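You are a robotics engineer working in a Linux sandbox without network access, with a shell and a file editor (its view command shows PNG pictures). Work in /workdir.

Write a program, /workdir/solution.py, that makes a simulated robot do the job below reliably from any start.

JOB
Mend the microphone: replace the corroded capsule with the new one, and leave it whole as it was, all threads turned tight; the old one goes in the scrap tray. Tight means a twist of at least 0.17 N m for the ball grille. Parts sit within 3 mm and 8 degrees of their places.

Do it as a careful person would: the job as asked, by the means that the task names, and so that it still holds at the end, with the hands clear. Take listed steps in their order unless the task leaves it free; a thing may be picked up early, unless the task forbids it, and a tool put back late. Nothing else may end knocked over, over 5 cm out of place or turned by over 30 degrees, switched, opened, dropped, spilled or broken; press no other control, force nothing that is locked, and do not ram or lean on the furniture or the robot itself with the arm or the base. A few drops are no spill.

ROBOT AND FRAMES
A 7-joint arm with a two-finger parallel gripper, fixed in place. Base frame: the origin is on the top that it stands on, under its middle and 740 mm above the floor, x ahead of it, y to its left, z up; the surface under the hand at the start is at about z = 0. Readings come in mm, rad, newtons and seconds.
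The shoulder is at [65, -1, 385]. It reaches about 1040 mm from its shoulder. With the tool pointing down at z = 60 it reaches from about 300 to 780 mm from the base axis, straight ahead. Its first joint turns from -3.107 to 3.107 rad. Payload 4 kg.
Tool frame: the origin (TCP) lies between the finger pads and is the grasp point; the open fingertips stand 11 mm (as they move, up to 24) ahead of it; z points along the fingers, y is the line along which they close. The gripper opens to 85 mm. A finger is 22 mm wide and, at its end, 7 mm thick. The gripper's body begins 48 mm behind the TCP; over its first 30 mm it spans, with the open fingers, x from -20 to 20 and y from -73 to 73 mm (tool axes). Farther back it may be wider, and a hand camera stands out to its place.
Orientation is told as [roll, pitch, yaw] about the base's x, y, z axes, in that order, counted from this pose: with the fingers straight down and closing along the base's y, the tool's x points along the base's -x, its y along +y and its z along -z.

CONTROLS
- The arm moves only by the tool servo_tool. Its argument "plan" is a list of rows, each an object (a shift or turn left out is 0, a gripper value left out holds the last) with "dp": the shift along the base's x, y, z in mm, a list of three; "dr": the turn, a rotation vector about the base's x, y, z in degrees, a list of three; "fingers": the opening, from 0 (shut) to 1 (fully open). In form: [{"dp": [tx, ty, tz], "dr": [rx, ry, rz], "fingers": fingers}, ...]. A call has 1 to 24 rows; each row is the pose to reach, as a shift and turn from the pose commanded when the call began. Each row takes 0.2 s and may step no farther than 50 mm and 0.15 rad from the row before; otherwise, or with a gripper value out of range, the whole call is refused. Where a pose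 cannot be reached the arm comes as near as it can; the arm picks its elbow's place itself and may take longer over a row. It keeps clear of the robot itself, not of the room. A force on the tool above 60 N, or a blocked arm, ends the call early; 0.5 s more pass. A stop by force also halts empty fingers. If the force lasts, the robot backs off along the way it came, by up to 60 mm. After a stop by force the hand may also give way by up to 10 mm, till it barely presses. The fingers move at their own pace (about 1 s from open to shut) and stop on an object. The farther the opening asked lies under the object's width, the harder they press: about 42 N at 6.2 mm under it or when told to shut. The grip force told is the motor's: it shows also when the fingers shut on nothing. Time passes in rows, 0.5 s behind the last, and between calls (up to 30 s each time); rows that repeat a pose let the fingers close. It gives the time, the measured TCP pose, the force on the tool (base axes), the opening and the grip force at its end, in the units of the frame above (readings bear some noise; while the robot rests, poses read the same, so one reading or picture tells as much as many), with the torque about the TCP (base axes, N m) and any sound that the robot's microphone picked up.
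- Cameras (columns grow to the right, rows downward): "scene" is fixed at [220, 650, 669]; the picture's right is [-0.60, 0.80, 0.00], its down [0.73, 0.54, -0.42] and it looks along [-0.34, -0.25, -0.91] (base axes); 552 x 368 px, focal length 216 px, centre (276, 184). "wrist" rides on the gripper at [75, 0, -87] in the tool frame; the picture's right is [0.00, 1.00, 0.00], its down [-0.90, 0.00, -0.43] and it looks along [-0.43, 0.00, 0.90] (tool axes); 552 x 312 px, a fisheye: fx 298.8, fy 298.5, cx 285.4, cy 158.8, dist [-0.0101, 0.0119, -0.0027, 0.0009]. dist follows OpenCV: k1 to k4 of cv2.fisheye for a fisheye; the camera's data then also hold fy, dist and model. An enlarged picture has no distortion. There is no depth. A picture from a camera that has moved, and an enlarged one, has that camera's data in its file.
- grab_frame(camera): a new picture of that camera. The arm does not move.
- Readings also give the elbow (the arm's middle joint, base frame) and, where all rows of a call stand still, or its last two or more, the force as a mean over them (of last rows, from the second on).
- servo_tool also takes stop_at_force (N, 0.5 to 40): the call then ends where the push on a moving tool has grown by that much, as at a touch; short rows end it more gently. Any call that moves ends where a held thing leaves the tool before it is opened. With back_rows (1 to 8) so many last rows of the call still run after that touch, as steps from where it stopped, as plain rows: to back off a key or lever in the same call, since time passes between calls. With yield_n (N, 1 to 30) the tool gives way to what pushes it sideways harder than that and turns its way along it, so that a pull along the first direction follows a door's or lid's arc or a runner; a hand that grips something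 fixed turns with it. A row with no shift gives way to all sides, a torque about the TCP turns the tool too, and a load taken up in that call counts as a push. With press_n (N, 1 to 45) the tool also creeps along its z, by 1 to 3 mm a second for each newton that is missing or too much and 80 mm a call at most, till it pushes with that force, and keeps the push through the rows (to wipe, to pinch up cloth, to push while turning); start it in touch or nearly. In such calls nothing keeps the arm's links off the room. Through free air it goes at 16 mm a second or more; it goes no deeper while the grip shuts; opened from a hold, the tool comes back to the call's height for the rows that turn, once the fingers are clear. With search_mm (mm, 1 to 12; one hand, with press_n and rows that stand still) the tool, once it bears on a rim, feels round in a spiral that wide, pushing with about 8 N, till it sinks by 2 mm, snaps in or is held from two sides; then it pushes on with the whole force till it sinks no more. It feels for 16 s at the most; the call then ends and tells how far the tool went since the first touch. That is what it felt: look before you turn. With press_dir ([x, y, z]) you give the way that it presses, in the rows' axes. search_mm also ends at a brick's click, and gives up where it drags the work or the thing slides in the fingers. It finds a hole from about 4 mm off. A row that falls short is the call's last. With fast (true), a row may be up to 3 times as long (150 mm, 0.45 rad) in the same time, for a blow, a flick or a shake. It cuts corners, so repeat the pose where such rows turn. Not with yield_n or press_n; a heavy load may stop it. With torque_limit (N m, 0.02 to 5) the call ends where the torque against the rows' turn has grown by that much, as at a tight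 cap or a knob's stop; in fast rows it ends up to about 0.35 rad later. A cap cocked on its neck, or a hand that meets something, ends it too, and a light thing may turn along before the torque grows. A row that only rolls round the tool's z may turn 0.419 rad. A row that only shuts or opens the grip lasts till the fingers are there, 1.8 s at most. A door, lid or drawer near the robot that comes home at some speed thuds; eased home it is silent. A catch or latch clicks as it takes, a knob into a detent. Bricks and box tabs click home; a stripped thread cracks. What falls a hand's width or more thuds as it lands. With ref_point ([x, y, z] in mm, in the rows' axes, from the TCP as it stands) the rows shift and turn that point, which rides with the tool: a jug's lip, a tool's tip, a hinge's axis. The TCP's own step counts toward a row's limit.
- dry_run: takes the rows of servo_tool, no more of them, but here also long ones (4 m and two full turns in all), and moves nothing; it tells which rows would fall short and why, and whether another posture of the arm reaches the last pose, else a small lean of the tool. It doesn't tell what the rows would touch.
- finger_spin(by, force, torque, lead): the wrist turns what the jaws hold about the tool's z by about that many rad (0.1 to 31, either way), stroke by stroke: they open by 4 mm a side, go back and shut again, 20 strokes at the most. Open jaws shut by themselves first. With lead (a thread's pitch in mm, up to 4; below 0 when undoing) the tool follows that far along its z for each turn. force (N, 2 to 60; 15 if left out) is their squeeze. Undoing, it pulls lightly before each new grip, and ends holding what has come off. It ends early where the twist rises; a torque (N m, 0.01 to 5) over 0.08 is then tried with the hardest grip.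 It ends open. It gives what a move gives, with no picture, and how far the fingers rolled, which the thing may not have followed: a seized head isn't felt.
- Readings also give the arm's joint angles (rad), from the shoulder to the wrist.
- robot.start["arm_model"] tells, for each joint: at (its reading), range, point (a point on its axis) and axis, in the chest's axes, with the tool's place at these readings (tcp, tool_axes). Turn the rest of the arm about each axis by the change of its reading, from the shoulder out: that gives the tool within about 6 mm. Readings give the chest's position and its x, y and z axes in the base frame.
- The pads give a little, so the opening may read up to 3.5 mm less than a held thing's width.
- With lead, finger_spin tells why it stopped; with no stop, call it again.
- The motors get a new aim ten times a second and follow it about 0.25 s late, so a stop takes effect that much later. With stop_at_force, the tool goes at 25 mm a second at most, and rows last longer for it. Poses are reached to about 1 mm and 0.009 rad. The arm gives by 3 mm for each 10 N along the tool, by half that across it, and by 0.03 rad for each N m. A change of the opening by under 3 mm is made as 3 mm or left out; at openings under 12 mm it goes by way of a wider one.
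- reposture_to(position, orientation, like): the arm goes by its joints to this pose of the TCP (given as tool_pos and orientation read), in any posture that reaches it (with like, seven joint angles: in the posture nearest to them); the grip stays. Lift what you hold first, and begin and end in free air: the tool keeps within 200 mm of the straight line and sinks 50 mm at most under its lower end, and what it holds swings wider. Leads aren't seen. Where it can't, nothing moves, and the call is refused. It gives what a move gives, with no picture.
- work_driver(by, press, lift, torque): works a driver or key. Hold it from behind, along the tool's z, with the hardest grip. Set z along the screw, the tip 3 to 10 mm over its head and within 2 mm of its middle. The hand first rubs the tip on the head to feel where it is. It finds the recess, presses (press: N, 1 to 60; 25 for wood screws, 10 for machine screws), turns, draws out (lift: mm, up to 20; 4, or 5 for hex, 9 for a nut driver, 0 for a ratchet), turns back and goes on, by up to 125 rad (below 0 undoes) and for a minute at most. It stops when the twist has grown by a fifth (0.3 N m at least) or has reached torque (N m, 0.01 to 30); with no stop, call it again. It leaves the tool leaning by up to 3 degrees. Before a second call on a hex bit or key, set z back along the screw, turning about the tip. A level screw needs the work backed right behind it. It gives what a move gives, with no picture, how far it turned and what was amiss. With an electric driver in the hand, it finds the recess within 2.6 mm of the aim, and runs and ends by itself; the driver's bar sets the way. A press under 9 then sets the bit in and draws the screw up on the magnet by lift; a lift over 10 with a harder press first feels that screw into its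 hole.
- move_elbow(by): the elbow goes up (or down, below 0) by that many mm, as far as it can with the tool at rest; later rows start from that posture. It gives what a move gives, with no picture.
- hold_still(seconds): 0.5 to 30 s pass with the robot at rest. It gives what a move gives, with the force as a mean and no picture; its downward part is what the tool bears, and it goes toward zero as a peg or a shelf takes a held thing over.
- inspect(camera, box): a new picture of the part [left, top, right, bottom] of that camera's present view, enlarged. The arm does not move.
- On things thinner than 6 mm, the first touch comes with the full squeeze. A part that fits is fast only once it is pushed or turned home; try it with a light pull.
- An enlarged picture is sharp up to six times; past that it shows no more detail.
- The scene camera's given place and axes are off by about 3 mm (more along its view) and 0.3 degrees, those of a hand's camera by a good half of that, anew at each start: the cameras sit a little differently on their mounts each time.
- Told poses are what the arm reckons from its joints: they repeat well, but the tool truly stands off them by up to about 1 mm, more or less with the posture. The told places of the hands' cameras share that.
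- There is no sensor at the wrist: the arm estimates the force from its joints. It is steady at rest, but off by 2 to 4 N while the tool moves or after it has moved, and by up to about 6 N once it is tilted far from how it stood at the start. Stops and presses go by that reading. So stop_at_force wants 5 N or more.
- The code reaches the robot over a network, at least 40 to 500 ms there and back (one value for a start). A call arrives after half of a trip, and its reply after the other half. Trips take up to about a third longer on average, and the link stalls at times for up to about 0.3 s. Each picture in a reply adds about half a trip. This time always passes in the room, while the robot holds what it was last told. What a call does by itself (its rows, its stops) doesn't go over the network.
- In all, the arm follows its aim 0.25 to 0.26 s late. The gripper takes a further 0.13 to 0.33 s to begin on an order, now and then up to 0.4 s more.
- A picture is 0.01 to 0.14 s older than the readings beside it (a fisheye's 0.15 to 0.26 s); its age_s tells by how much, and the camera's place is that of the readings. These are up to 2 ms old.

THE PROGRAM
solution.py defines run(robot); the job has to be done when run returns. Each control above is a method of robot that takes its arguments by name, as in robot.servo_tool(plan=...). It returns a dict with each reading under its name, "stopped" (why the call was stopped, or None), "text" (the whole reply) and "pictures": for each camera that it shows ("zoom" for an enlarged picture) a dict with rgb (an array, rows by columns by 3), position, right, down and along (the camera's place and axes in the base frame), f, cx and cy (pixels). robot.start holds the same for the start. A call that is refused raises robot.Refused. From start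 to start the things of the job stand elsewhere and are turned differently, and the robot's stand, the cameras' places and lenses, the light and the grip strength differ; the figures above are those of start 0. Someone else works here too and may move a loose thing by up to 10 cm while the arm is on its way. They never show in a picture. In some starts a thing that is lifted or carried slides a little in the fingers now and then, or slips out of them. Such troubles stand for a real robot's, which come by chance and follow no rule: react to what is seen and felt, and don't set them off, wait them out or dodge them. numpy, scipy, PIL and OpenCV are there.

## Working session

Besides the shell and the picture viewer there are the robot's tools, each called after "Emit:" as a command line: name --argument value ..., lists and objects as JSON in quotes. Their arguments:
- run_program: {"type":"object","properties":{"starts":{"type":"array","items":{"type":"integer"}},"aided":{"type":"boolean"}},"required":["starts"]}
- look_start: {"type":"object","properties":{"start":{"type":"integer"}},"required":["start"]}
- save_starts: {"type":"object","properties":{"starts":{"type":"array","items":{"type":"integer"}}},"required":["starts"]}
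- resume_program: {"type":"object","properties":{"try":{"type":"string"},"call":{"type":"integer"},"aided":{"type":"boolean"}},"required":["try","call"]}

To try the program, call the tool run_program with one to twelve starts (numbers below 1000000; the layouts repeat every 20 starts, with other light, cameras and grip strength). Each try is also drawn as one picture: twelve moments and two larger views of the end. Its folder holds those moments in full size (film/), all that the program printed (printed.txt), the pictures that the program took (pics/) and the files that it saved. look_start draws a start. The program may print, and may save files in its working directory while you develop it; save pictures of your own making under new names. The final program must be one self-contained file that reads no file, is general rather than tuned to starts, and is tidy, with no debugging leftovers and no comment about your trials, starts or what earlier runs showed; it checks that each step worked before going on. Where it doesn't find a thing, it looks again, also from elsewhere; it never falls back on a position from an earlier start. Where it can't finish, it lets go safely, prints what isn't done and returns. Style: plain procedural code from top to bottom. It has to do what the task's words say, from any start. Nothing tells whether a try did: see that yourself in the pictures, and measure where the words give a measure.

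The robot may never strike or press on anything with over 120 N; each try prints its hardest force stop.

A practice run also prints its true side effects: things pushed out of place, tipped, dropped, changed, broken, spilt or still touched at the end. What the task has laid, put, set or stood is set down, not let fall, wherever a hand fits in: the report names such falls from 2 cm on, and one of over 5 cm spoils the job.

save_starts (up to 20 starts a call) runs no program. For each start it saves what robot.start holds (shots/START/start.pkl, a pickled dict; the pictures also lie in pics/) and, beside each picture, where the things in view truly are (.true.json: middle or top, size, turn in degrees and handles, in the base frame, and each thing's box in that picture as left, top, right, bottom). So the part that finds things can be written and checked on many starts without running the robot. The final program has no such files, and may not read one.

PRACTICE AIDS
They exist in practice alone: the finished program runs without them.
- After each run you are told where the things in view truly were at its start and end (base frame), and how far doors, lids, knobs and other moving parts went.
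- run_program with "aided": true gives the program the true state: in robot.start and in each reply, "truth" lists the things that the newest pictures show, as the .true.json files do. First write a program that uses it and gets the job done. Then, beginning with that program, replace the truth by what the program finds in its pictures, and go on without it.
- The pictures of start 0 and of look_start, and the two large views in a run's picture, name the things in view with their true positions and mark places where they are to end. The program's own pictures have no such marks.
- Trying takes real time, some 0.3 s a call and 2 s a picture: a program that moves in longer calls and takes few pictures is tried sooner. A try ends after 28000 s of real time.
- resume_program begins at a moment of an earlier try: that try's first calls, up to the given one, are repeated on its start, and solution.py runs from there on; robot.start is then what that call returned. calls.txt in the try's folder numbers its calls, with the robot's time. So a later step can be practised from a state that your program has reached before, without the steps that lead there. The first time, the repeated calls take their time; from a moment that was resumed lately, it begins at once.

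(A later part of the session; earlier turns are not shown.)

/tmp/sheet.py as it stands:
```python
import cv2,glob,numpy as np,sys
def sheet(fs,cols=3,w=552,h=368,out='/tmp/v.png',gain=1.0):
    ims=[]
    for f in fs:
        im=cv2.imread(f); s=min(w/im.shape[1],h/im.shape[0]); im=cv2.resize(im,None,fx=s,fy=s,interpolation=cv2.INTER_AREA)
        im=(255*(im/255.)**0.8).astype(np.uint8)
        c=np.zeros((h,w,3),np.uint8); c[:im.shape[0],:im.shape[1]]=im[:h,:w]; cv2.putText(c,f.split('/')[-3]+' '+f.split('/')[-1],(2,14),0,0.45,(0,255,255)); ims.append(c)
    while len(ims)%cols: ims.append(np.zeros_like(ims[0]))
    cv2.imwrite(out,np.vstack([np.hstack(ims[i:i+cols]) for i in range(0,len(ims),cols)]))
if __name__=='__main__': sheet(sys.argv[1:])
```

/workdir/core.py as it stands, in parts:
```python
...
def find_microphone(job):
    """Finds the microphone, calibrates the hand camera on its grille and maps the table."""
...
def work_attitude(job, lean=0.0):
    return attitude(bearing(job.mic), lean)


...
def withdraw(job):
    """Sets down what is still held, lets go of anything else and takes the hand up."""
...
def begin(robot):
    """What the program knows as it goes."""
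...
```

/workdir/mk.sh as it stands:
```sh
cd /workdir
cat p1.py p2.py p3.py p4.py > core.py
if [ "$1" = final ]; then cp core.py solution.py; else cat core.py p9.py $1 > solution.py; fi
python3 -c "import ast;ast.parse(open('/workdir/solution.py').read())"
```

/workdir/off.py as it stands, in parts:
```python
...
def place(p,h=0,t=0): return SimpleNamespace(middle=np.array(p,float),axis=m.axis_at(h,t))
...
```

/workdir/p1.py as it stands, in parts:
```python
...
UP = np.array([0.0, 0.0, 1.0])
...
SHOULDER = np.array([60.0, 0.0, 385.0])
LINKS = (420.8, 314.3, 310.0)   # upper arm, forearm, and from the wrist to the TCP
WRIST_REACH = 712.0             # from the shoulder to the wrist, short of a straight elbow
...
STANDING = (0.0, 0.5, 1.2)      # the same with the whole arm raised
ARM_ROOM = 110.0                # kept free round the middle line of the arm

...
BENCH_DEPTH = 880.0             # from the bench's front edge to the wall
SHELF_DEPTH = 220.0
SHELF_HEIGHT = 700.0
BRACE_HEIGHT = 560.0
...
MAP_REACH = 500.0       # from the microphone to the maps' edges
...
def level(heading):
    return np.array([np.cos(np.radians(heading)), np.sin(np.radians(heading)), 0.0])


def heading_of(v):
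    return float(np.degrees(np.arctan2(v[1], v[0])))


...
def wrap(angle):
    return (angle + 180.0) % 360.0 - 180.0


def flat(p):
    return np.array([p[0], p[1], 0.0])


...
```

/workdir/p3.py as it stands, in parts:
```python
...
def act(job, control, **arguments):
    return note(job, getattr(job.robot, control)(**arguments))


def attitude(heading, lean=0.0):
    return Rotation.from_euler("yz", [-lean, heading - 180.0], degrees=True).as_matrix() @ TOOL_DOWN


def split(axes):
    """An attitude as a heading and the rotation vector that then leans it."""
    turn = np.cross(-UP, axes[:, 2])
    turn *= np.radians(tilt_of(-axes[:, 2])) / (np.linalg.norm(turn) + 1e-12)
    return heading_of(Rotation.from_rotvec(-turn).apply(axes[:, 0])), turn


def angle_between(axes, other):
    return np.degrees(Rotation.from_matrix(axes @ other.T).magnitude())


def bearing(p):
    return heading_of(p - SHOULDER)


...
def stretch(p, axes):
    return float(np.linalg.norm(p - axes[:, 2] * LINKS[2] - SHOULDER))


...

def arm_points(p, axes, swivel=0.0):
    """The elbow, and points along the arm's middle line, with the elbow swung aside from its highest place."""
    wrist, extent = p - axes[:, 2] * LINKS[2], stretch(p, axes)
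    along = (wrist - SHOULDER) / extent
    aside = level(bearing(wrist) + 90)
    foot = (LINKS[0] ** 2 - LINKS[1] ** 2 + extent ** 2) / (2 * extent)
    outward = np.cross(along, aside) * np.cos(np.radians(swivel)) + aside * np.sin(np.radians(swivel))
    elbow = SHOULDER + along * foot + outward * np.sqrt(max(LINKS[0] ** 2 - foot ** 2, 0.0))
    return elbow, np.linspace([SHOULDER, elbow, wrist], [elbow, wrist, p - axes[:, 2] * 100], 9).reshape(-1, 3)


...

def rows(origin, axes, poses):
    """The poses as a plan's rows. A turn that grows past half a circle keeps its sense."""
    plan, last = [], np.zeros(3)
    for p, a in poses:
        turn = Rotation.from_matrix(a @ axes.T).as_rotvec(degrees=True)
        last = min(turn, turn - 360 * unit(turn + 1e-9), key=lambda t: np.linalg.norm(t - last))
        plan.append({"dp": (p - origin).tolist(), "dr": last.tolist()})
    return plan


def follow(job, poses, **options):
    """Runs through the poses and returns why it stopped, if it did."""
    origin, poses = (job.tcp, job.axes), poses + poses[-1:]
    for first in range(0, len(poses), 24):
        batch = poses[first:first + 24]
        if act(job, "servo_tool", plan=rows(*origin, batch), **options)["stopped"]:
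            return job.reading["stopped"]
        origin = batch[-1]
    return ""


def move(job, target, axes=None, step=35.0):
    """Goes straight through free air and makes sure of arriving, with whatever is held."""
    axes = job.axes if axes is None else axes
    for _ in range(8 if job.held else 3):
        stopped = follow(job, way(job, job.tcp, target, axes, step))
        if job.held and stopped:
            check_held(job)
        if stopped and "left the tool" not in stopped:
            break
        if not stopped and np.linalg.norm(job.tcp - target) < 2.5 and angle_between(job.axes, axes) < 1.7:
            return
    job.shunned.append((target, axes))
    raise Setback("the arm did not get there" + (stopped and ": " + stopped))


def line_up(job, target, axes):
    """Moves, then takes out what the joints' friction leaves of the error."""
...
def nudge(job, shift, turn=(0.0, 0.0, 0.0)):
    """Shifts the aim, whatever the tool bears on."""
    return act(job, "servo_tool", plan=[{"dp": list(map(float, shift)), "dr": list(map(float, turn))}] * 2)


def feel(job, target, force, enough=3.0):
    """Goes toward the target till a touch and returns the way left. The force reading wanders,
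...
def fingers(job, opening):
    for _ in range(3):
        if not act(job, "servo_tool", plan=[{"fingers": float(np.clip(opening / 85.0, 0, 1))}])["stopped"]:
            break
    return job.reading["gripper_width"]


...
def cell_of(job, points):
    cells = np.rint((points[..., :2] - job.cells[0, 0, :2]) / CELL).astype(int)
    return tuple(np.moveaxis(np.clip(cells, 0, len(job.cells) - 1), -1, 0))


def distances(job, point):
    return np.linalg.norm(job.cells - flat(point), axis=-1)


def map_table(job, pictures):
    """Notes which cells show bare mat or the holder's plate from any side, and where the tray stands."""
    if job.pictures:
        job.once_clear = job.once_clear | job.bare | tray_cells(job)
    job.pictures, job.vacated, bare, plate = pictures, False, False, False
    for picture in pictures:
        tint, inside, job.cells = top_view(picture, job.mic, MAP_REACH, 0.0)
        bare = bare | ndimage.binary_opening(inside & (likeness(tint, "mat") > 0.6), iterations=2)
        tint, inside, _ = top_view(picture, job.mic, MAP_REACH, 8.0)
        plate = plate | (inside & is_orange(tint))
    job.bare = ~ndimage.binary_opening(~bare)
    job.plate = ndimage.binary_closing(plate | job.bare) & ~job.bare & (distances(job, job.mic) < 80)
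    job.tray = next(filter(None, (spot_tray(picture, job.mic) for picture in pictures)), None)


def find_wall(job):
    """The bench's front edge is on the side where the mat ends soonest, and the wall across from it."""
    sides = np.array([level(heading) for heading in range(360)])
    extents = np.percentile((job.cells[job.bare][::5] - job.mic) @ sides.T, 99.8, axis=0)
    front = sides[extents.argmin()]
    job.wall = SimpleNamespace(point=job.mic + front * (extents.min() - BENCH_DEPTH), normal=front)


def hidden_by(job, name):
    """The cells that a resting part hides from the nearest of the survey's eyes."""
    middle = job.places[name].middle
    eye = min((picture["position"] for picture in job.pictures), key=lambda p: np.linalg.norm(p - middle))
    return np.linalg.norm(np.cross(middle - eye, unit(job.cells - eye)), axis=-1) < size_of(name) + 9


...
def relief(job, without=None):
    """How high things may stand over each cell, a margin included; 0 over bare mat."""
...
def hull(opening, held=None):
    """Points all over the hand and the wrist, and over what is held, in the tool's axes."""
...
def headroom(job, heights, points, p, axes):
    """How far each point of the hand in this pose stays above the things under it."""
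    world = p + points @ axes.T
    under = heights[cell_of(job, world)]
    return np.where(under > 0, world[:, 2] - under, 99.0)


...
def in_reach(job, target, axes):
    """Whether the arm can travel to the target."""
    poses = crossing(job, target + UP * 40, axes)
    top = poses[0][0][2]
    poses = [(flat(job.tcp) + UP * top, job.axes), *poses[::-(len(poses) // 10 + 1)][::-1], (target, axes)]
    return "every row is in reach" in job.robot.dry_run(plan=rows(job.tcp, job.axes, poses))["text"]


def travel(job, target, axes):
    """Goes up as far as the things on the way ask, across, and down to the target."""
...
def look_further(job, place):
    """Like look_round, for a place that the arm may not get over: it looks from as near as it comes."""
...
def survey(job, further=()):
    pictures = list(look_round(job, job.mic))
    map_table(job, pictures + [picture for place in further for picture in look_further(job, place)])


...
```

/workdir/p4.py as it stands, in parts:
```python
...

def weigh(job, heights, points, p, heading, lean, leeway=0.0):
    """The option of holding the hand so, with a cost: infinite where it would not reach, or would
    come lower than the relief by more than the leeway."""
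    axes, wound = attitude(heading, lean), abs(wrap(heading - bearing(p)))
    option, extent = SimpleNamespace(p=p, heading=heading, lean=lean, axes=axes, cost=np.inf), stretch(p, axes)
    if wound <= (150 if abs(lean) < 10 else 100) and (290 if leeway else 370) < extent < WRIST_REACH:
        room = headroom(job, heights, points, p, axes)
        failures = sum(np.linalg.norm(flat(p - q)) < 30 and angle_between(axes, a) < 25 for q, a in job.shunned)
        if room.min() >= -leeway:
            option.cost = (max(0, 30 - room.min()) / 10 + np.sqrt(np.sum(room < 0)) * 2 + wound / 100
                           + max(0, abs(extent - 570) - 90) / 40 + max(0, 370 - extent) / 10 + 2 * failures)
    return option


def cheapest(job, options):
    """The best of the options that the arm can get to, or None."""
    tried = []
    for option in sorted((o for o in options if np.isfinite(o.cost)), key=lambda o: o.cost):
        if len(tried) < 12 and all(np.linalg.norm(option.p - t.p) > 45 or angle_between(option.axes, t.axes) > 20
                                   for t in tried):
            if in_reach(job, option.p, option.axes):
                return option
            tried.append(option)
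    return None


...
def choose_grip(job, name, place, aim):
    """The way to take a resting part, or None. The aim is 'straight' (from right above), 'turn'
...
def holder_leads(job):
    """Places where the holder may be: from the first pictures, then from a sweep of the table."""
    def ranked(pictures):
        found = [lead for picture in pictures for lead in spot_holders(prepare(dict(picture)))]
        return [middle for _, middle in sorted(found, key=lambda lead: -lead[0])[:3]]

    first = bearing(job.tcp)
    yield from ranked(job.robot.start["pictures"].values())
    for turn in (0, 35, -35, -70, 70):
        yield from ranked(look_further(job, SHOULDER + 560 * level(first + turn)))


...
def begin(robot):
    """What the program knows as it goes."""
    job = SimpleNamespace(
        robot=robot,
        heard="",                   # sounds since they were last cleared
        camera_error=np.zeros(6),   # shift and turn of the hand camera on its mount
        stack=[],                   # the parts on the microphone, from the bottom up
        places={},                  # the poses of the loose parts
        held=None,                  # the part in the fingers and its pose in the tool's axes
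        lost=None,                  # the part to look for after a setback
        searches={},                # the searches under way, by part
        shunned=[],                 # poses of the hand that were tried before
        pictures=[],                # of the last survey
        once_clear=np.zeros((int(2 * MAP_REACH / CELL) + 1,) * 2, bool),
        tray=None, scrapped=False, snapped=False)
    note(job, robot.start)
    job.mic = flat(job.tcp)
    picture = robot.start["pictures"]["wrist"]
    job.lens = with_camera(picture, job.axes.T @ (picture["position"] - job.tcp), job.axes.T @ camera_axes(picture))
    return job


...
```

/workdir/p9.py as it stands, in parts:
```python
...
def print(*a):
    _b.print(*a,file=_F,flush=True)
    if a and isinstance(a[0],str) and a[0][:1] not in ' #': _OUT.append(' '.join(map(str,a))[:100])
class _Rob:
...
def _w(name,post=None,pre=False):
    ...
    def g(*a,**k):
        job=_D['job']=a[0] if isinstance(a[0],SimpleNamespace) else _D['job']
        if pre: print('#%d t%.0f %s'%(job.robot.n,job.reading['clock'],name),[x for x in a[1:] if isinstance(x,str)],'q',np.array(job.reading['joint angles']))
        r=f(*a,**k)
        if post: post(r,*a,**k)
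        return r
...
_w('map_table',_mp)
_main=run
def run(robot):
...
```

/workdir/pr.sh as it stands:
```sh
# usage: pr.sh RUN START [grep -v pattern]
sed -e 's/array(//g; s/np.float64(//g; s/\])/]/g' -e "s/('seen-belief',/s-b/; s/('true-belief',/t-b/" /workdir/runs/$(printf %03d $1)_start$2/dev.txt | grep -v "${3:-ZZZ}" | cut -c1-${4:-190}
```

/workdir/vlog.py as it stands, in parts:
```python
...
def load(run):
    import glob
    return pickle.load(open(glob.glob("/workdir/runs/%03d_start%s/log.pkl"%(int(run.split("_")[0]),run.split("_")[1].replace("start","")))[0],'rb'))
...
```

```bash
cd /workdir; python3 - <<'E'
s=open('p1.py').read()
s=s.replace("ARM_ROOM = 110.0                # kept free round the middle line of the arm","ARM_RADIUS = 70.0               # round the arm's middle line, a margin included")
open('p1.py','w').write(s)
s=open('p3.py').read()
a=s.index('def arm_points('); b=s.index('def rows(')
s=s[:a]+'''def elbow_circle(p, axes):
    """The middle of the circle on which the elbow can swing, and its radii upward and aside."""
    wrist, extent = p - axes[:, 2] * LINKS[2], stretch(p, axes)
    along, aside = (wrist - SHOULDER) / extent, level(bearing(wrist) + 90)
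    foot = (LINKS[0] ** 2 - LINKS[1] ** 2 + extent ** 2) / (2 * extent)
    radius = np.sqrt(max(LINKS[0] ** 2 - foot ** 2, 1.0))
    return SHOULDER + along * foot, np.cross(along, aside) * radius, aside * radius


def swivel_of(job):
    """How far the elbow is swung aside from its highest place."""
    middle, upward, aside = elbow_circle(job.tcp, job.axes)
    spoke = np.array(job.reading["elbow"]) - middle
    return heading_of([spoke @ upward, spoke @ aside])


def shelf_room(job, p, axes, swivels=(0.0,)):
    """The room that the arm has to spare before the wall and its shelf, at the worst of these swivels."""
    if job.wall is None:
        return np.inf
    (middle, upward, aside), angles = elbow_circle(p, axes), np.radians(swivels)[:, None]
    elbows, wrist = middle + upward * np.cos(angles) + aside * np.sin(angles), p - axes[:, 2] * LINKS[2]
    links = [(SHOULDER, elbows), (elbows, wrist), (wrist, p - axes[:, 2] * 100)]
    points = np.concatenate([np.linspace(*ends, 9).reshape(-1, 3) for ends in links])
    out, slope = (points - job.wall.point) @ job.wall.normal, (SHELF_HEIGHT - BRACE_HEIGHT) / SHELF_DEPTH
    under = (BRACE_HEIGHT + slope * out - points[:, 2]) / np.hypot(1, slope)
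    return float(np.minimum(out, np.maximum(out - SHELF_DEPTH, under)).min()) - ARM_RADIUS


def off_shelf(job, p, axes):
    """The place itself, or the nearest one straight out from the wall that keeps the arm off the shelf."""
    for _ in range(80):
        if shelf_room(job, p, axes) > 12:
            break
        p = p + 5 * job.wall.normal
    return p


def way(job, start, end, axes, step):
    """Poses along a line that bends round the shelf, turning from the present attitude the way
    round that the wrist allows."""
    (h0, lean0), (h1, lean1) = split(job.axes), split(axes)
    joint = np.degrees(job.reading["joint angles"][6])
    wound = joint + wrap(h0 - bearing(start) - joint)
    turn = wrap(h1 - h0)
    if abs(turn) > 10:
        turn = wrap(h1 - bearing(end)) - wound + wrap(bearing(end) - bearing(start))
    angle = np.radians(abs(turn)) + np.linalg.norm(lean1 - lean0)
    count = int(np.ceil(max(np.linalg.norm(end - start) / step, angle / 0.14, 1)))
    poses, last = [], start
    for t in np.arange(1, count + 1) / count:
        turned = Rotation.from_rotvec(lean0 + (lean1 - lean0) * t).as_matrix() @ attitude(h0 + turn * t)
        p = off_shelf(job, start + (end - start) * t, turned)
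        poses += [(q, turned) for q in np.linspace(last, p, int(np.linalg.norm(p - last) / 40) + 2)[1:]]
        last = p
    return poses


'''+s[b:]
a=s.index('def follow('); b=s.index('def move(')
s=s[:a]+'''def safe_rows(job, poses):
    """How many of the poses one call may take before the elbow, which drifts aside as the hand
    goes and turns, could meet the shelf."""
    swivel, drift = swivel_of(job), 0.0
    for count, (p, axes) in enumerate(poses[:24]):
        drift = max(drift, 0.6 * angle_between(job.axes, axes) + 0.07 * np.linalg.norm(flat(p - job.tcp)))
        if shelf_room(job, p, axes, swivel + np.linspace(-1, 1, 9) * min(drift, 90.0)) < 0:
            return count
    return len(poses[:24])


def follow(job, poses, **options):
    """Runs through the poses, keeping the elbow off the shelf, and returns why it stopped, if it did."""
    origin, poses = (job.tcp, job.axes), poses + poses[-1:]
    while poses:
        if safe_rows(job, poses) < len(poses[:3]) and abs(swivel_of(job)) > 4:
            act(job, "move_elbow", by=300)
        room_now, room_next = (shelf_room(job, *pose, [swivel_of(job)]) for pose in (origin, poses[0]))
        if room_next < min(-8, room_now):
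            return "the arm comes too near the shelf"
        count = max(safe_rows(job, poses), 1)
        if act(job, "servo_tool", plan=rows(*origin, poses[:count]), **options)["stopped"]:
            return job.reading["stopped"]
        origin, poses = poses[count - 1], poses[count:]
    return ""


'''+s[b:]
s=s.replace('''    """Goes straight through free air and makes sure of arriving, with whatever is held."""
    axes = job.axes if axes is None else axes
''','''    """Goes through free air, as near to the target as the shelf allows, and makes sure of
    arriving with whatever is held."""
    axes = job.axes if axes is None else axes
    target = off_shelf(job, target, axes)
''')
a=s.index('def find_wall('); b=s.index('def hidden_by(')
s=s[:a]+'''def find_wall(job):
    """The bench's front edge is the mat's longest straight border nearby; the wall stands across from it."""
    sides = np.array([level(heading) for heading in range(360)])
    extents = job.cells[job.bare & (distances(job, job.mic) < MAP_REACH)][::5] @ sides.T
    borders = np.percentile(extents, 99.8, axis=0)
    front = np.sum(extents > borders - 12, axis=0).argmax()
    job.wall = SimpleNamespace(point=sides[front] * (borders[front] - BENCH_DEPTH), normal=sides[front])


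'''+s[b:]
open('p3.py','w').write(s)
s=open('p4.py').read()
a=s.index('def weigh('); b=s.index('def cheapest(')
s=s[:a]+'''def weigh(job, heights, points, p, heading, lean, leeway=0.0):
    """The option of holding the hand so, with a cost: infinite where it would not reach, would
    come lower than the relief by more than the leeway, or would bring the arm near the shelf."""
    axes, wound = attitude(heading, lean), abs(wrap(heading - bearing(p)))
    option, extent = SimpleNamespace(p=p, heading=heading, lean=lean, axes=axes, cost=np.inf), stretch(p, axes)
    if wound > (150 if abs(lean) < 10 else 100) or not (290 if leeway else 370) < extent < WRIST_REACH:
        return option
    room = headroom(job, heights, points, p, axes)
    if room.min() < -leeway:
        return option
    spare = min(shelf_room(job, p + UP * over, axes) for over in (0, 70))
    if spare > 20:
        failures = sum(np.linalg.norm(flat(p - q)) < 30 and angle_between(axes, a) < 25 for q, a in job.shunned)
        option.cost = (max(0, 30 - room.min()) / 10 + np.sqrt(np.sum(room < 0)) * 2 + max(0, 90 - spare) / 20
                       + max(0, abs(extent - 570) - 90) / 40 + max(0, 370 - extent) / 10 + wound / 100 + 2 * failures)
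    return option


'''+s[b:]
s=s.replace('''    map_table(job, pictures)
    job.stack =''','''    map_table(job, pictures)
    find_wall(job)
    job.stack =''')
s=s.replace("tray=None, scrapped=False, snapped=False)","wall=None, tray=None, scrapped=False, snapped=False)")
s=s.replace('''    for turn in (0, 35, -35, -70, 70):
        yield from ranked(look_further(job, SHOULDER + 560 * level(first + turn)))''','''    for turn in (0, 25, -25):
        yield from ranked(look_further(job, SHOULDER + 480 * level(first + turn)))''')
open('p4.py','w').write(s)
s=open('off.py').read()
s=s.replace("pictures=[],","pictures=[],wall=None,")
open('off.py','w').write(s)
E
sh mk.sh final; python3 /tmp/lint.py | head -5; cat > /tmp/w3.py <<'E'
import sys,time; sys.path.insert(0,'/tmp')
from walls import *
J=pickle.load(open('/tmp/J.pkl','rb'))
for k,job in J.items():
    t=time.time(); m.find_wall(job); t=time.time()-t
    sides=np.array([m.level(h) for h in range(360)])
    ex=job.cells[job.bare&(m.distances(job,job.mic)<500)][::5]@sides.T; b=np.percentile(ex,99.8,axis=0); n=np.sum(ex>b-12,axis=0)
    h=n.argmax(); far=np.abs(m.wrap(np.arange(360)-h))>20
    print(k,h,n.max(),n[far].max(),'mic d %.0f'%((job.mic-job.wall.point)@job.wall.normal),'%.2f'%t)
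pickle.dump(J,open('/tmp/J.pkl','wb'))
job=J[11]; job.stack=['socket']
m.in_reach=lambda *a:True
for off in (0,50,100,150):
  c=np.array([487.,-47,12])-job.wall.normal*off
  for h in (173,83,38,128):
    pl=place(c,h,90); job.places={'new capsule':pl}; job.vacated=False
    t=time.time(); r=[m.choose_grip(job,'new capsule',pl,aim) for aim in('turn','any')]
    print(off,h,[g and (round(g.heading),g.lean,round(g.cost,1),round(m.shelf_room(job,g.p,g.axes))) for g in r],'%.1f'%(time.time()-t))
E
python3 /tmp/w3.py
```

```text
unused top ['run']
Counter({'tcp': 47, 'mic': 44, 'held': 36, 'axes': 31, 'reading': 25, 'stack': 22, 'places': 20, 'lost': 17, 'tray': 14, 'cells': 8, 'bare': 8, 'heard': 7, 'robot': 6, 'shunned': 6, 'lens': 6, 'wall': 5, 'pictures': 5, 'once_clear': 4, 'sightings': 4, 'snapped': 4, 'camera_error': 3, 'vacated': 3, 'plate': 3, 'searches': 3, 'scrapped': 3})
0 180 300 145 mic d 550 0.23
1 270 322 135 mic d 550 0.23
2 135 302 133 mic d 555 0.15
3 180 314 137 mic d 552 0.17
4 180 285 139 mic d 555 0.17
5 180 273 137 mic d 555 0.16
6 179 305 140 mic d 552 0.17
7 179 304 135 mic d 554 0.16
8 180 305 138 mic d 550 0.22
9 180 284 136 mic d 550 0.16
10 179 296 138 mic d 550 0.15
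11 135 307 136 mic d 549 0.15
12 270 322 137 mic d 550 0.16
13 180 321 137 mic d 552 0.15
14 135 328 139 mic d 548 0.16
0 173 [None, (353, 0, np.float64(5.5), 22)] 0.5
0 83 [None, (263, -20, np.float64(5.6), 69)] 0.5
0 38 [None, (218, 0, np.float64(7.4), 24)] 0.6
0 128 [None, (308, 0, np.float64(5.9), 23)] 0.4
50 173 [None, (323, -20, np.float64(11.0), 34)] 0.3
50 83 [None, (338, -20, np.float64(11.7), 25)] 0.3
50 38 [None, (323, -20, np.float64(10.8), 34)] 0.3
50 128 [None, (338, -20, np.float64(12.2), 26)] 0.4
100 173 [None, (323, -20, np.float64(11.0), 27)] 0.5
100 83 [None, (293, -20, np.float64(14.1), 45)] 0.3
100 38 [None, (323, -20, np.float64(11.1), 27)] 0.5
100 128 [None, (308, -20, np.float64(7.4), 36)] 0.4
150 173 [None, (278, -20, np.float64(17.0), 34)] 0.3
150 83 [None, (293, -20, np.float64(17.7), 42)] 0.3
150 38 [None, (323, -40, np.float64(16.9), 62)] 0.3
150 128 [None, (308, -20, np.float64(9.1), 32)] 0.4
```

```bash
cd /workdir; python3 - <<'E'
s=open('p9.py').read()
s=s.replace("_main=run","""def _act(r,job,control,**k):
    room=shelf_room(job,job.tcp,job.axes,[swivel_of(job)])
    if room<40 or (control=='move_elbow' and room<120): print('   room#%d'%job.robot.n,control,len(k.get('plan',[])),'room %.0f swivel %.0f'%(room,swivel_of(job)),job.tcp,np.array(job.reading['joint angles']))
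_w('act',_act)
_main=run""")
open('p9.py','w').write(s)
E
sh mk.sh
```

```text
(no output)
```

Emit:
run_program --starts '[11]' --aided true

```text
start 11: the program ran to its end; ended at 594 s after 284 calls; force stops 0; side effects: none; picture: runs/039_start11/film.png
truly, at the start (base frame, mm): new capsule middle [487.0, -47.0, 12.0], turned 83.0 degrees; ball grille middle [368.0, 297.0, 145.0], turned -135.0 degrees; scrap tray top [462.0, 175.0, 4.0], turned -134.0 degrees
truly, at the end (base frame, mm): ball grille middle [368.0, 297.0, 145.0], turned 16.0 degrees; corroded capsule middle [494.0, 186.0, 16.0], turned -69.0 degrees; scrap tray top [463.0, 175.0, 4.0], turned -133.0 degrees; scrap tray middle [463.0, 175.0, 11.0], turned -133.0 degrees
Setback: the filter is no longer in the fingers. | The grille holds a twist of 0.59 N m. | The microphone is mended. | cpu 46
```

```bash
cd /workdir; sh pr.sh 39 11 "seated#\|top#\|held#.*grille\|held#.*capsule" 200
```

```text
   #1 t3 reposture_to  |   [427.9, 348.6, 366.4] [-0.9, 0.4, -0.4] 85.2
   calib [367.1 296.9   0. ] [-2.4 -1.2  1.4] [-0.1 -0.1  0.1] 9
   tray [458.4 175.7   0. ]
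   cand new capsule [([492.0, -48.0, 12.0], -90, 90), ([157.0, 97.0, 12.0], -90, 90)]
#20 t30 take_off [] q [ 0.4  0.7 -0.5  1.7  0.4  0.9  2.1]
   #31 t124 finger_spin  |  -13.107 [367.3, 296.7, 150.1] [-0.8, 1.2, 0.4] 63.9
   #32 t160 finger_spin it has come off its thread and is still held |  -6.283 [367.3, 297.4, 156.8] [-0.9, 1.0, -0.7] 51.6
#34 t162 set_down [] q [ 0.1  0.9 -1.1  1.9  0.9  1.   2.9]
   spot [332. 442.   0.] 58 0 7.7
#46 t180 take_off [] q [ 0.9  0.9 -0.2  1.6  0.2  0.6 -0.2]
   held#58 filter w 32.4 s-b [ 0.5, -0.9,  1.5], 'turn 0.0') t-b [ 0.8, -0.3,  0.9], 'tilt', 0, 1)
#58 t195 set_down [] q [ 0.7  0.6 -0.2  1.9  0.1  0.7 -0.1]
   spot [512. 337.   0.] 37 0 8.2
   #61 t199 servo_tool stopped in row 6: the held thing left the tool; the commanded pose is now the measured one | thud  [512.6, 337.2, 197.8] [-1.3, 1.0, 1.8] 29.1
   held#62 filter w 29.1 None t-b [-35.4,  49.2, 172.5], 'tilt', 0, 0)
Setback: the filter is no longer in the fingers.
#62 t199 withdraw [] q [ 0.6  0.8 -0.1  1.4  0.1  1.  -0.1]
#64 t202 take_stock [] q [ 0.6  0.7 -0.1  1.2  0.1  1.3 -0.1]
#68 t206 survey [] q [ 0.6  0.5 -0.2  1.8  0.1  0.9 -0.1]
   tray [461.1 174.4   0. ]
   cand filter [([512.0, 277.0, 12.0], 0, 0), ([437.0, 122.0, 20.0], 0, 90), ([62.0, 177.0, 16.0], 180, 90)]
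#77 t222 take_off [] q [ 0.3  0.5 -0.8  1.7  0.3  1.2  2. ]
   #91 t256 servo_tool  | pop  [369.7, 298.9, 163.5] [-0.9, 0.4, 0.2] 24.0
#95 t260 put_in_tray [] q [ 0.6  0.6 -0.2  1.9  0.2  0.6 -0.1]
   rest#110 old capsule [493.  184.9  11.9] tilt 90.0 sh 0.97 | true ([494.0, 186.0, 16.0], 90)
#110 t274 pick_up ['new capsule'] q [ 0.3  0.6 -0.1  1.8  0.1  0.7 -0.1]
   grip new capsule turn None bearing -6
   grip new capsule any (-90, -20, 41.800000000000004, 2.5, 5.6)) bearing -6
   rest#117 new capsule [487.1 -47.6  11.9] tilt 90.0 sh 0.94 | true ([487.0, -47.0, 12.0], 90)
#124 t295 set_down [] q [ 0.5  1.   0.6  1.9 -0.3  0.5 -1.6]
   spot [497. 397.   0.] 132 -20 14.4
#135 t314 pick_up ['new capsule'] q [ 0.2  1.3 -0.8  1.2  0.6  0.9  1.4]
   grip new capsule turn (313, -45, 41.800000000000004, 2.5, 4.0)) bearing 42
   rest#141 new capsule [499.6 396.3  11.9] tilt 90.0 sh 0.94 | true ([500.0, 397.0, 12.0], 90)
#149 t335 set_down [] q [ 1.3  1.4  0.6  1.   0.2  1.1 -2. ]
   spot [482. 412.   0.] 134 45 7.7
#159 t350 pick_up ['new capsule'] q [ 1.1  1.3 -0.1  1.   0.8  1.3  0.8]
   grip new capsule straight (44, 0, 41.8, 2.5, 0.8)) bearing 44
   rest#165 new capsule [482.4 411.9  18.5] tilt 0.0 sh 0.92 | true ([483.0, 412.0, 19.0], 0)
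#173 t368 bring_over [] q [ 0.7  1.1 -0.1  1.3  0.2  0.8 -0.1]
   sink over 0.9 [367.6 295.8 151.2] [-1.2, 0.2, 2.9]
#191 t386 press_capsule [] q [ 0.6  0.6 -0.2  1.9  0.1  0.7 -0.1]
   #200 t396 servo_tool  | snap  [367.8, 297.4, 173.4] [-0.4, -1.1, 19.6] 0.0
#206 t402 pick_up ['filter'] q [ 0.6  0.6 -0.2  1.9  0.1  0.7 -0.1]
   grip filter straight (32, 0, 50.2, 2.5, 0.8)) bearing 32
   rest#211 filter [513.8 274.9  12. ] tilt 0.0 sh 1.00 | true ([514.0, 275.0, 12.0], 0)
   held#218 filter w 30.9 s-b [ 0.8, -0.9,  1.3], 'turn 0.0') t-b [ 0.9, -0.3,  0.1], 'tilt', 0, 0)
#219 t418 bring_over [] q [ 0.5  1.  -0.1  1.5  0.1  0.6 -0.1]
   held#222 filter w 30.9 s-b [ 0.8, -0.9,  1.4], 'turn 0.0') t-b [ 1.4, -1. , -0.5], 'tilt', 0, 0)
   held#226 filter w 30.9 s-b [ 0.8, -0.9,  1.3], 'turn 0.0') t-b [ 1.9, -0.5,  0.3], 'tilt', 0, 0)
   held#231 filter w 32.1 s-b [ 0.5, -0.9,  1.8], 'turn 0.0') t-b [ 0.5, -0.1,  1.1], 'tilt', 0, 0)
   sink over 1.1 [367.5 295.5 158.2] [-1.0, 0.5, 3.7]
#236 t435 pick_up ['grille'] q [ 0.6  0.5 -0.2  1.9  0.1  0.8 -0.1]
   grip grille straight (88, 0, 70.0, 2.5, 1.1)) bearing 58
   rest#241 grille [331.9 441.5  27. ] tilt 0.0 sh 0.92 | true ([333.0, 442.0, 27.0], 0)
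#247 t451 bring_over [] q [ 0.8  1.  -0.3  1.6  0.4  0.6  0.2]
   sink over 3.5 [367.1 295.5 149.9] [-1.1, 1.3, 2.3]
#271 t480 screw_on [] q [ 0.6  0.7 -0.2  1.9  0.2  0.6 -0.2]
   #272 t533 finger_spin  |  10.996 [367.5, 297.6, 147.5] [0.8, 0.1, 0.1] 63.9
   #273 t578 finger_spin the twist at the wrist rose to the torque asked for |  7.714 [367.4, 298.2, 146.9] [-1.7, 1.6, 2.0] 63.9
   twist 0.59
The grille holds a twist of 0.59 N m.
#282 t591 withdraw [] q [ 0.7  0.5 -0.1  1.9  0.1  0.8 -0. ]
The microphone is mended.
cpu 46
```

```bash
cd /workdir; cat > stress.py <<'E'

def _main(robot):
    job=begin(robot); find_microphone(job); rng=np.random.default_rng(int(job.mic[0]+job.mic[1]))
    low=[99]
    global act
    old=act
    def act(job,control,**k):
        r=old(job,control,**k); low[0]=min(low[0],shelf_room(job,job.tcp,job.axes,[swivel_of(job)])); return r
    try:
        survey(job,[job.mic+240*level(bearing(job.mic)+t) for t in(90,270)])
        print('wide survey lowest room %.0f'%low[0])
    except (Setback,robot.Refused) as e: print('Setback',e)
    n=0; side=np.cross(UP,job.wall.normal)
    for _ in range(4000):
        if n>=9: break
        spot=job.mic-job.wall.normal*rng.uniform(200,480)+side*rng.uniform(-480,480)
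        if relief(job)[cell_of(job,spot)]>0: continue
        h,lean=rng.uniform(0,360),rng.choice([0,20,-20,45,-45])
        o=weigh(job,relief(job),hull(42),spot+UP*25,h,lean,22.0)
        if not np.isfinite(o.cost) or min(shelf_room(job,o.p+UP*z,o.axes) for z in(0,70))>70: continue
        try:
            if not in_reach(job,o.p,o.axes): continue
            n+=1; low[0]=99; c=robot.n
            fingers(job,42); travel(job,o.p+UP*45,o.axes); line_up(job,o.p+UP*30,o.axes); left=feel(job,o.p+UP*10,7.0); move(job,job.tcp+UP*25,step=10.)
            if n%2: travel(job,job.mic+UP*250,work_attitude(job))
            else: withdraw(job)
            print('d%.0f l%d low%.0f c%d%s'%((spot-job.wall.point)@job.wall.normal,lean,low[0],robot.n-c,' LEFT' if left>3 else ''))
        except (Setback,robot.Refused) as e:
            print('Setback',e)
            try: withdraw(job)
            except (Setback,robot.Refused) as e: print('STUCK',e); return
E
sh mk.sh stress.py
```

```text
(no output)
```

Emit:
run_program --starts '[11,1,14,0,12,2]' --aided true

```text
start 11: the program ran to its end; ended at 169 s after 96 calls; force stops 0; side effects: none; picture: runs/040_start11/film.png
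truly, at the start (base frame, mm): new capsule middle [487.0, -47.0, 12.0], turned 83.0 degrees; ball grille middle [368.0, 297.0, 145.0], turned -135.0 degrees; scrap tray top [462.0, 175.0, 4.0], turned -134.0 degrees
truly, at the end (base frame, mm): new capsule middle [487.0, -47.0, 12.0], turned 83.0 degrees; ball grille middle [368.0, 297.0, 145.0], turned -135.0 degrees; scrap tray top [462.0, 175.0, 4.0], turned -134.0 degrees; masking tape middle [276.0, -389.0, 13.0], turned -135.0 degrees; scrap tray middle [462.0, 175.0, 11.0], turned -134.0 degrees; leaflet middle [734.0, 106.0, 133.0], turned -135.0 degrees
wide survey lowest room 27 | d210 l-20 low30 c15 | d145 l-20 low14 c14 | Setback the arm did not get there: the arm comes too near the shelf | STUCK the arm did not get there: the arm comes too near the shelf | cpu 18

start 1: the program ran to its end; ended at 341 s after 165 calls; force stops 0; side effects: none; picture: runs/040_start1/film.png
truly, at the start (base frame, mm): new capsule middle [698.0, 198.0, 12.0], turned 115.0 degrees; ball grille middle [580.0, 0.0, 145.0], turned 0.0 degrees; scrap tray top [487.0, 170.0, 4.0], turned -155.0 degrees; leaflet middle [598.0, 353.0, 133.0], turned -1.0 degrees; scrap tray middle [487.0, 170.0, 11.0], turned -155.0 degrees
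truly, at the end (base frame, mm): new capsule middle [698.0, 198.0, 12.0], turned 115.0 degrees; ball grille middle [580.0, 0.0, 145.0], turned 0.0 degrees; scrap tray top [487.0, 170.0, 4.0], turned -155.0 degrees; scrap tray middle [487.0, 170.0, 11.0], turned -155.0 degrees; leaflet middle [598.0, 353.0, 133.0], turned -1.0 degrees
wide survey lowest room 26 | d337 l45 low40 c11 | d131 l-45 low14 c10 | d204 l-20 low14 c11 | d336 l0 low8 c14 | d244 l-20 low8 c14 | d330 l20 low-7 c13 | d239 l20 low11 c11 | d102 l-45 low15 c11 | d156 l-45 low14 c12 | cpu 63

start 14: the program ran to its end; ended at 346 s after 159 calls; force stops 0; side effects: none; picture: runs/040_start14/film.png
truly, at the start (base frame, mm): new capsule middle [271.0, 322.0, 12.0], turned -47.0 degrees; ball grille middle [403.0, 332.0, 145.0], turned -135.0 degrees; scrap tray top [556.0, 428.0, 4.0], turned -107.0 degrees
truly, at the end (base frame, mm): new capsule middle [271.0, 322.0, 12.0], turned -47.0 degrees; ball grille middle [403.0, 332.0, 145.0], turned -135.0 degrees; scrap tray top [556.0, 428.0, 4.0], turned -107.0 degrees; scrap tray middle [556.0, 428.0, 11.0], turned -107.0 degrees; leaflet middle [698.0, 62.0, 133.0], turned -130.0 degrees
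wide survey lowest room 28 | d251 l0 low14 c8 | d278 l20 low14 c12 | d342 l-45 low15 c9 | d212 l-45 low15 c14 | d264 l-45 low94 c11 | d275 l20 low14 c9 | d331 l-20 low-2 c13 | d244 l45 low13 c12 | d158 l-45 low13 c10 | cpu 37

start 0: the program ran to its end; ended at 286 s after 165 calls; force stops 0; side effects: none; picture: runs/040_start0/film.png
truly, at the start (base frame, mm): new capsule middle [223.0, 393.0, 12.0], turned -44.0 degrees; ball grille middle [100.0, 570.0, 145.0], turned -90.0 degrees; scrap tray top [191.0, 823.0, 4.0], turned -87.0 degrees
truly, at the end (base frame, mm): new capsule middle [223.0, 393.0, 12.0], turned -44.0 degrees; ball grille middle [100.0, 570.0, 145.0], turned -90.0 degrees; scrap tray top [191.0, 823.0, 4.0], turned -87.0 degrees; scrap tray middle [191.0, 823.0, 11.0], turned -87.0 degrees; leaflet middle [428.0, 704.0, 133.0], turned -93.0 degrees
wide survey lowest room 29 | d176 l0 low15 c13 | d147 l0 low15 c11 | d128 l0 low12 c11 | d155 l0 low13 c10 | d158 l20 low9 c14 | d183 l0 low14 c9 | d198 l-20 low14 c11 | d282 l45 low7 c18 | d204 l20 low13 c11 | cpu 15

start 12: the program ran to its end; ended at 312 s after 141 calls; force stops 1, the hardest at 75 N; side effects: none; picture: runs/040_start12/film.png
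truly, at the start (base frame, mm): new capsule middle [493.0, 167.0, 12.0], turned -163.0 degrees; ball grille middle [580.0, 200.0, 145.0], turned 0.0 degrees; scrap tray top [424.0, 304.0, 4.0], turned 39.0 degrees; scrap tray middle [424.0, 304.0, 11.0], turned 39.0 degrees
truly, at the end (base frame, mm): new capsule middle [493.0, 167.0, 12.0], turned -163.0 degrees; ball grille middle [580.0, 200.0, 145.0], turned 0.0 degrees; scrap tray top [424.0, 304.0, 4.0], turned 39.0 degrees; parts bin middle [12.0, 621.0, 63.0], turned 4.0 degrees
wide survey lowest room 37 | d115 l0 low12 c11 | d206 l20 low12 c11 | d235 l20 low12 c8 | d156 l-20 low13 c8 | d108 l-20 low13 c11 | d195 l20 low12 c11 | d103 l-45 low13 c8 | d105 l-20 low14 c10 | Setback the arm did not get there: stopped in row 2: the force on the tool passed its limit at 75 N  | cpu 38

start 2: the program ran to its end; ended at 326 s after 151 calls; force stops 0; side effects: none; picture: runs/040_start2/film.png
truly, at the start (base frame, mm): new capsule middle [478.0, 108.0, 12.0], turned -50.0 degrees; ball grille middle [509.0, 226.0, 145.0], turned -135.0 degrees; scrap tray top [661.0, 243.0, 4.0], turned -54.0 degrees; leaflet middle [732.0, 11.0, 133.0], turned -145.0 degrees
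truly, at the end (base frame, mm): new capsule middle [478.0, 108.0, 12.0], turned -50.0 degrees; ball grille middle [509.0, 226.0, 145.0], turned -135.0 degrees; scrap tray top [661.0, 243.0, 4.0], turned -54.0 degrees; scrap tray middle [661.0, 243.0, 11.0], turned -54.0 degrees; leaflet middle [732.0, 11.0, 133.0], turned -145.0 degrees
wide survey lowest room 36 | d97 l0 low11 c9 | d111 l20 low14 c8 | d88 l-20 low12 c11 | d194 l20 low12 c11 | d221 l20 low13 c11 | d231 l20 low14 c8 | d97 l0 low12 c11 | d103 l0 low13 c14 | d123 l-20 low12 c10 | cpu 39
```

```bash
cd /workdir; sh pr.sh 40 11 "seated#" 170 | tail -32; echo; sh pr.sh 40 12 "seated#" 190 | tail -14;  python3 /tmp/sheet.py runs/040_start12/film/{09,10,11}*.png runs/040_start11/film/{09,10,11}*.png
```

```text
   tray [458.9 175.7   0. ]
   cand new capsule [([492.0, -48.0, 12.0], -90, 90), ([162.0, 97.0, 12.0], -90, 90)]
#20 t30 survey [] q [ 0.4  0.7 -0.5  1.7  0.4  0.9  2.1]
   room#41 servo_tool 7 room 27 swivel -3 [534.7 124.4 330.8] [ 0.2  0.5 -0.   1.5  0.   1.2  0. ]
   room#42 servo_tool 9 room 29 swivel 6 [533.7 124.3 330. ] [ 0.4  0.5  0.3  1.5 -0.1  1.2 -1.1]
   room#43 servo_tool 9 room 30 swivel 15 [534.  124.4 329.5] [ 0.6  0.5  0.5  1.5 -0.3  1.2 -2.1]
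   room#45 servo_tool 13 room 28 swivel 3 [534.7 124.  329.9] [ 0.3  0.5  0.1  1.5 -0.1  1.2 -0.7]
   room#47 servo_tool 11 room 28 swivel -8 [535.5 125.6 330.4] [ 0.1  0.5 -0.2  1.4  0.1  1.2  0.6]
   room#48 servo_tool 2 room 29 swivel -9 [535.5 126.  330.3] [ 0.1  0.5 -0.2  1.4  0.1  1.2  0.7]
   room#50 servo_tool 8 room 31 swivel -17 [534.  125.2 329.3] [-0.   0.5 -0.5  1.4  0.3  1.2  1.6]
   room#51 servo_tool 5 room 31 swivel -21 [533.5 125.3 329.7] [-0.1  0.6 -0.6  1.4  0.3  1.2  2.1]
   tray [461.2 175.9   0. ]
wide survey lowest room 27
   room#54 servo_tool 1 room 31 swivel -21 [533.5 125.3 329.6] [-0.1  0.6 -0.6  1.4  0.3  1.2  2.1]
   room#55 servo_tool 5 room 30 swivel -14 [513.2  80.3 330.1] [-0.1  0.5 -0.5  1.6  0.3  1.1  1.6]
   room#56 servo_tool 6 room 34 swivel -7 [489.6  26.5 329.8] [-0.1  0.3 -0.3  1.7  0.2  1.   0.9]
   room#57 servo_tool 9 room 39 swivel -1 [452.6 -55.  329.6] [ 0.   0.2 -0.   1.9  0.3  0.9 -0. ]
d210 l-20 low30 c15
#81 t142 withdraw [] q [ 0.2  0.9  0.3  1.8  0.2  0.3 -1.6]
   room#83 servo_tool 6 room 14 swivel 1 [444.3  -8.7 329.8] [ 0.1  0.3  0.2  1.8 -0.   1.1 -1.3]
d145 l-20 low14 c14
   room#85 servo_tool 1 room 14 swivel 1 [444.4  -8.7 329.7] [ 0.1  0.3  0.2  1.8 -0.   1.1 -1.3]
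   room#87 servo_tool 12 room 35 swivel -27 [ 465.3 -205.8   70.2] [-0.4  1.1 -0.5  2.3  2.2  1.3 -3.1]
   room#94 servo_tool 4 room -3 swivel -41 [ 465.  -205.9  155.8] [-0.6  1.  -0.9  2.3  2.   1.4 -2.8]
   #95 t168 move_elbow the arm was blocked (upper arm on something outside); the commanded pose is now the measur |   [465.0, -205.8, 152.9] [-0.2, -0.4, 0.7] 41.7
   room#95 move_elbow 0 room -16 swivel -26 [ 465.  -205.8  152.9] [-0.5  0.9 -0.6  2.3  2.   1.2 -2.9]
Setback the arm did not get there: the arm comes too near the shelf
#95 t168 withdraw [] q [-0.5  0.9 -0.6  2.3  2.   1.2 -2.9]
   #96 t169 move_elbow the arm was blocked; the commanded pose is now the measured one |   [463.4, -206.6, 149.6] [-1.1, -0.3, 2.9] 41.7
   room#96 move_elbow 0 room -15 swivel -25 [ 463.4 -206.6  149.6] [-0.5  0.9 -0.6  2.3  2.   1.1 -2.9]
STUCK the arm did not get there: the arm comes too near the shelf
cpu 18

d103 l-45 low13 c8
#131 t279 withdraw [] q [ 1.2  1.1 -0.1  1.4  0.3  0.4 -0.4]
   room#134 servo_tool 7 room 14 swivel -12 [262.3 467.1 329.5] [ 1.   0.6 -0.3  1.4  0.2  1.2 -0.2]
d105 l-20 low14 c10
   room#136 servo_tool 1 room 14 swivel -12 [262.4 467.6 329.5] [ 1.   0.6 -0.3  1.4  0.2  1.2 -0.2]
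   room#137 servo_tool 12 room 14 swivel -20 [138.  419.6 329.1] [ 1.2  0.6 -0.5  1.4  0.5  1.5  0.4]
   room#138 servo_tool 13 room 35 swivel -25 [138.6 565.9 103.5] [ 1.4  1.2 -0.4  1.   0.6  1.4  0.5]
   #139 t308 servo_tool stopped in row 2: the force on the tool passed its limit at 75 N (the readings are from af |   [138.1, 567.3, 103.2] [-0.1, 0.6, 2.3] 42.0
   room#139 servo_tool 3 room 33 swivel -25 [138.1 567.3 103.2] [ 1.3  1.2 -0.4  1.   0.6  1.4  0.5]
Setback the arm did not get there: stopped in row 2: the force on the tool passed its limit at 75 N (the readings are from after the stop); the commanded pose is now the measured one
#139 t308 withdraw [] q [ 1.3  1.2 -0.4  1.   0.6  1.4  0.5]
   room#140 servo_tool 7 room 16 swivel -25 [138.7 566.4 230.1] [ 1.4  1.  -0.5  0.9  0.5  1.6  0.6]
   room#141 servo_tool 6 room 16 swivel -22 [138.9 466.3 329. ] [ 1.   0.5 -0.6  1.5  0.3  1.2  0.6]
cpu 38
```

View /tmp/v.png

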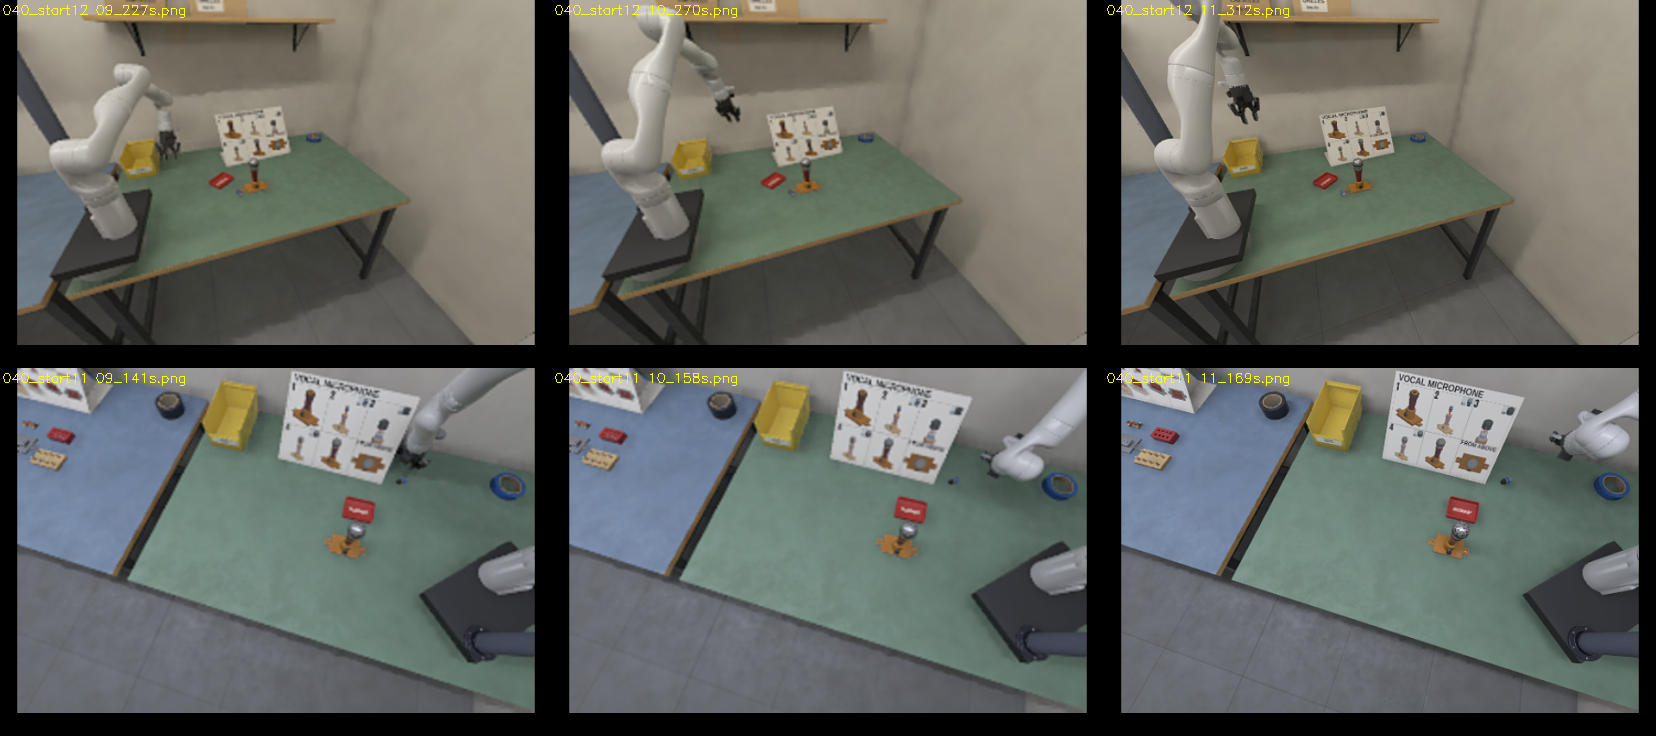

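```bash
cd /workdir; python3 - <<'E'
s=open('p3.py').read()
a=s.index('def safe_rows('); b=s.index('def move(')
s=s[:a]+'''def safe_rows(job, poses):
    """How many of the poses one call may take before the elbow, which drifts aside as the hand
    goes and turns, could meet the shelf or be kept by it from going up again."""
    swivel, drift = swivel_of(job), 0.0
    for count, (p, axes) in enumerate(poses[:24]):
        drift = max(drift, 0.6 * angle_between(job.axes, axes) + 0.07 * np.linalg.norm(p - job.tcp))
        arc = np.linspace(np.clip(swivel - drift, -90, 0), np.clip(swivel + drift, 0, 90), 11)
        if shelf_room(job, p, axes, arc) < 0:
            return count
    return len(poses[:24])


def follow(job, poses, **options):
    """Runs through the poses, keeping the elbow off the shelf, and returns why it stopped, if it did."""
    origin, poses = (job.tcp, job.axes), poses + poses[-1:]
    while poses:
        arc = np.linspace(0, swivel_of(job), 7)
        if abs(arc[-1]) > 4 and safe_rows(job, poses) < len(poses[:3]) and shelf_room(job, *origin, arc) > -5:
            act(job, "move_elbow", by=300)
        room_now, room_next = (shelf_room(job, *pose, [swivel_of(job)]) for pose in (origin, poses[0]))
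        if room_next < min(-5, room_now):
            nudge(job, 30 * job.wall.normal)
            return "the arm comes too near the shelf"
        count = max(safe_rows(job, poses), 1)
        if act(job, "servo_tool", plan=rows(*origin, poses[:count]), **options)["stopped"]:
            return job.reading["stopped"]
        origin, poses = poses[count - 1], poses[count:]
    return ""


'''+s[b:]
open('p3.py','w').write(s)
E
grep -n "def raise_elbow" -A5 p3.py; grep -n "def feel" -A18 p3.py
```

```text
205:def raise_elbow(job):
206-    """The elbow drifts aside as the wrist turns; one posture keeps the arm's own error the same."""
207-    if abs(job.reading["joint angles"][2]) > 0.3:
208-        act(job, "move_elbow", by=300)
209-
210-
177:def feel(job, target, force, enough=3.0):
178-    """Goes toward the target till a touch and returns the way left. The force reading wanders,
179-    so an early stop counts only when it comes again."""
180-    axes, touches = job.axes, 0
181-    for _ in range(5):
182-        stopped = follow(job, way(job, job.tcp, target, axes, 4.5), stop_at_force=force)
183-        left = float(np.linalg.norm(job.tcp - target))
184-        if job.held and "left the tool" in stopped:
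185-            check_held(job)
186-        else:
187-            touches += 1
188-        if not stopped or left < enough or touches == 2:
189-            break
190-    return left
191-
192-
193-def fingers(job, opening):
194-    for _ in range(3):
195-        if not act(job, "servo_tool", plan=[{"fingers": float(np.clip(opening / 85.0, 0, 1))}])["stopped"]:
```

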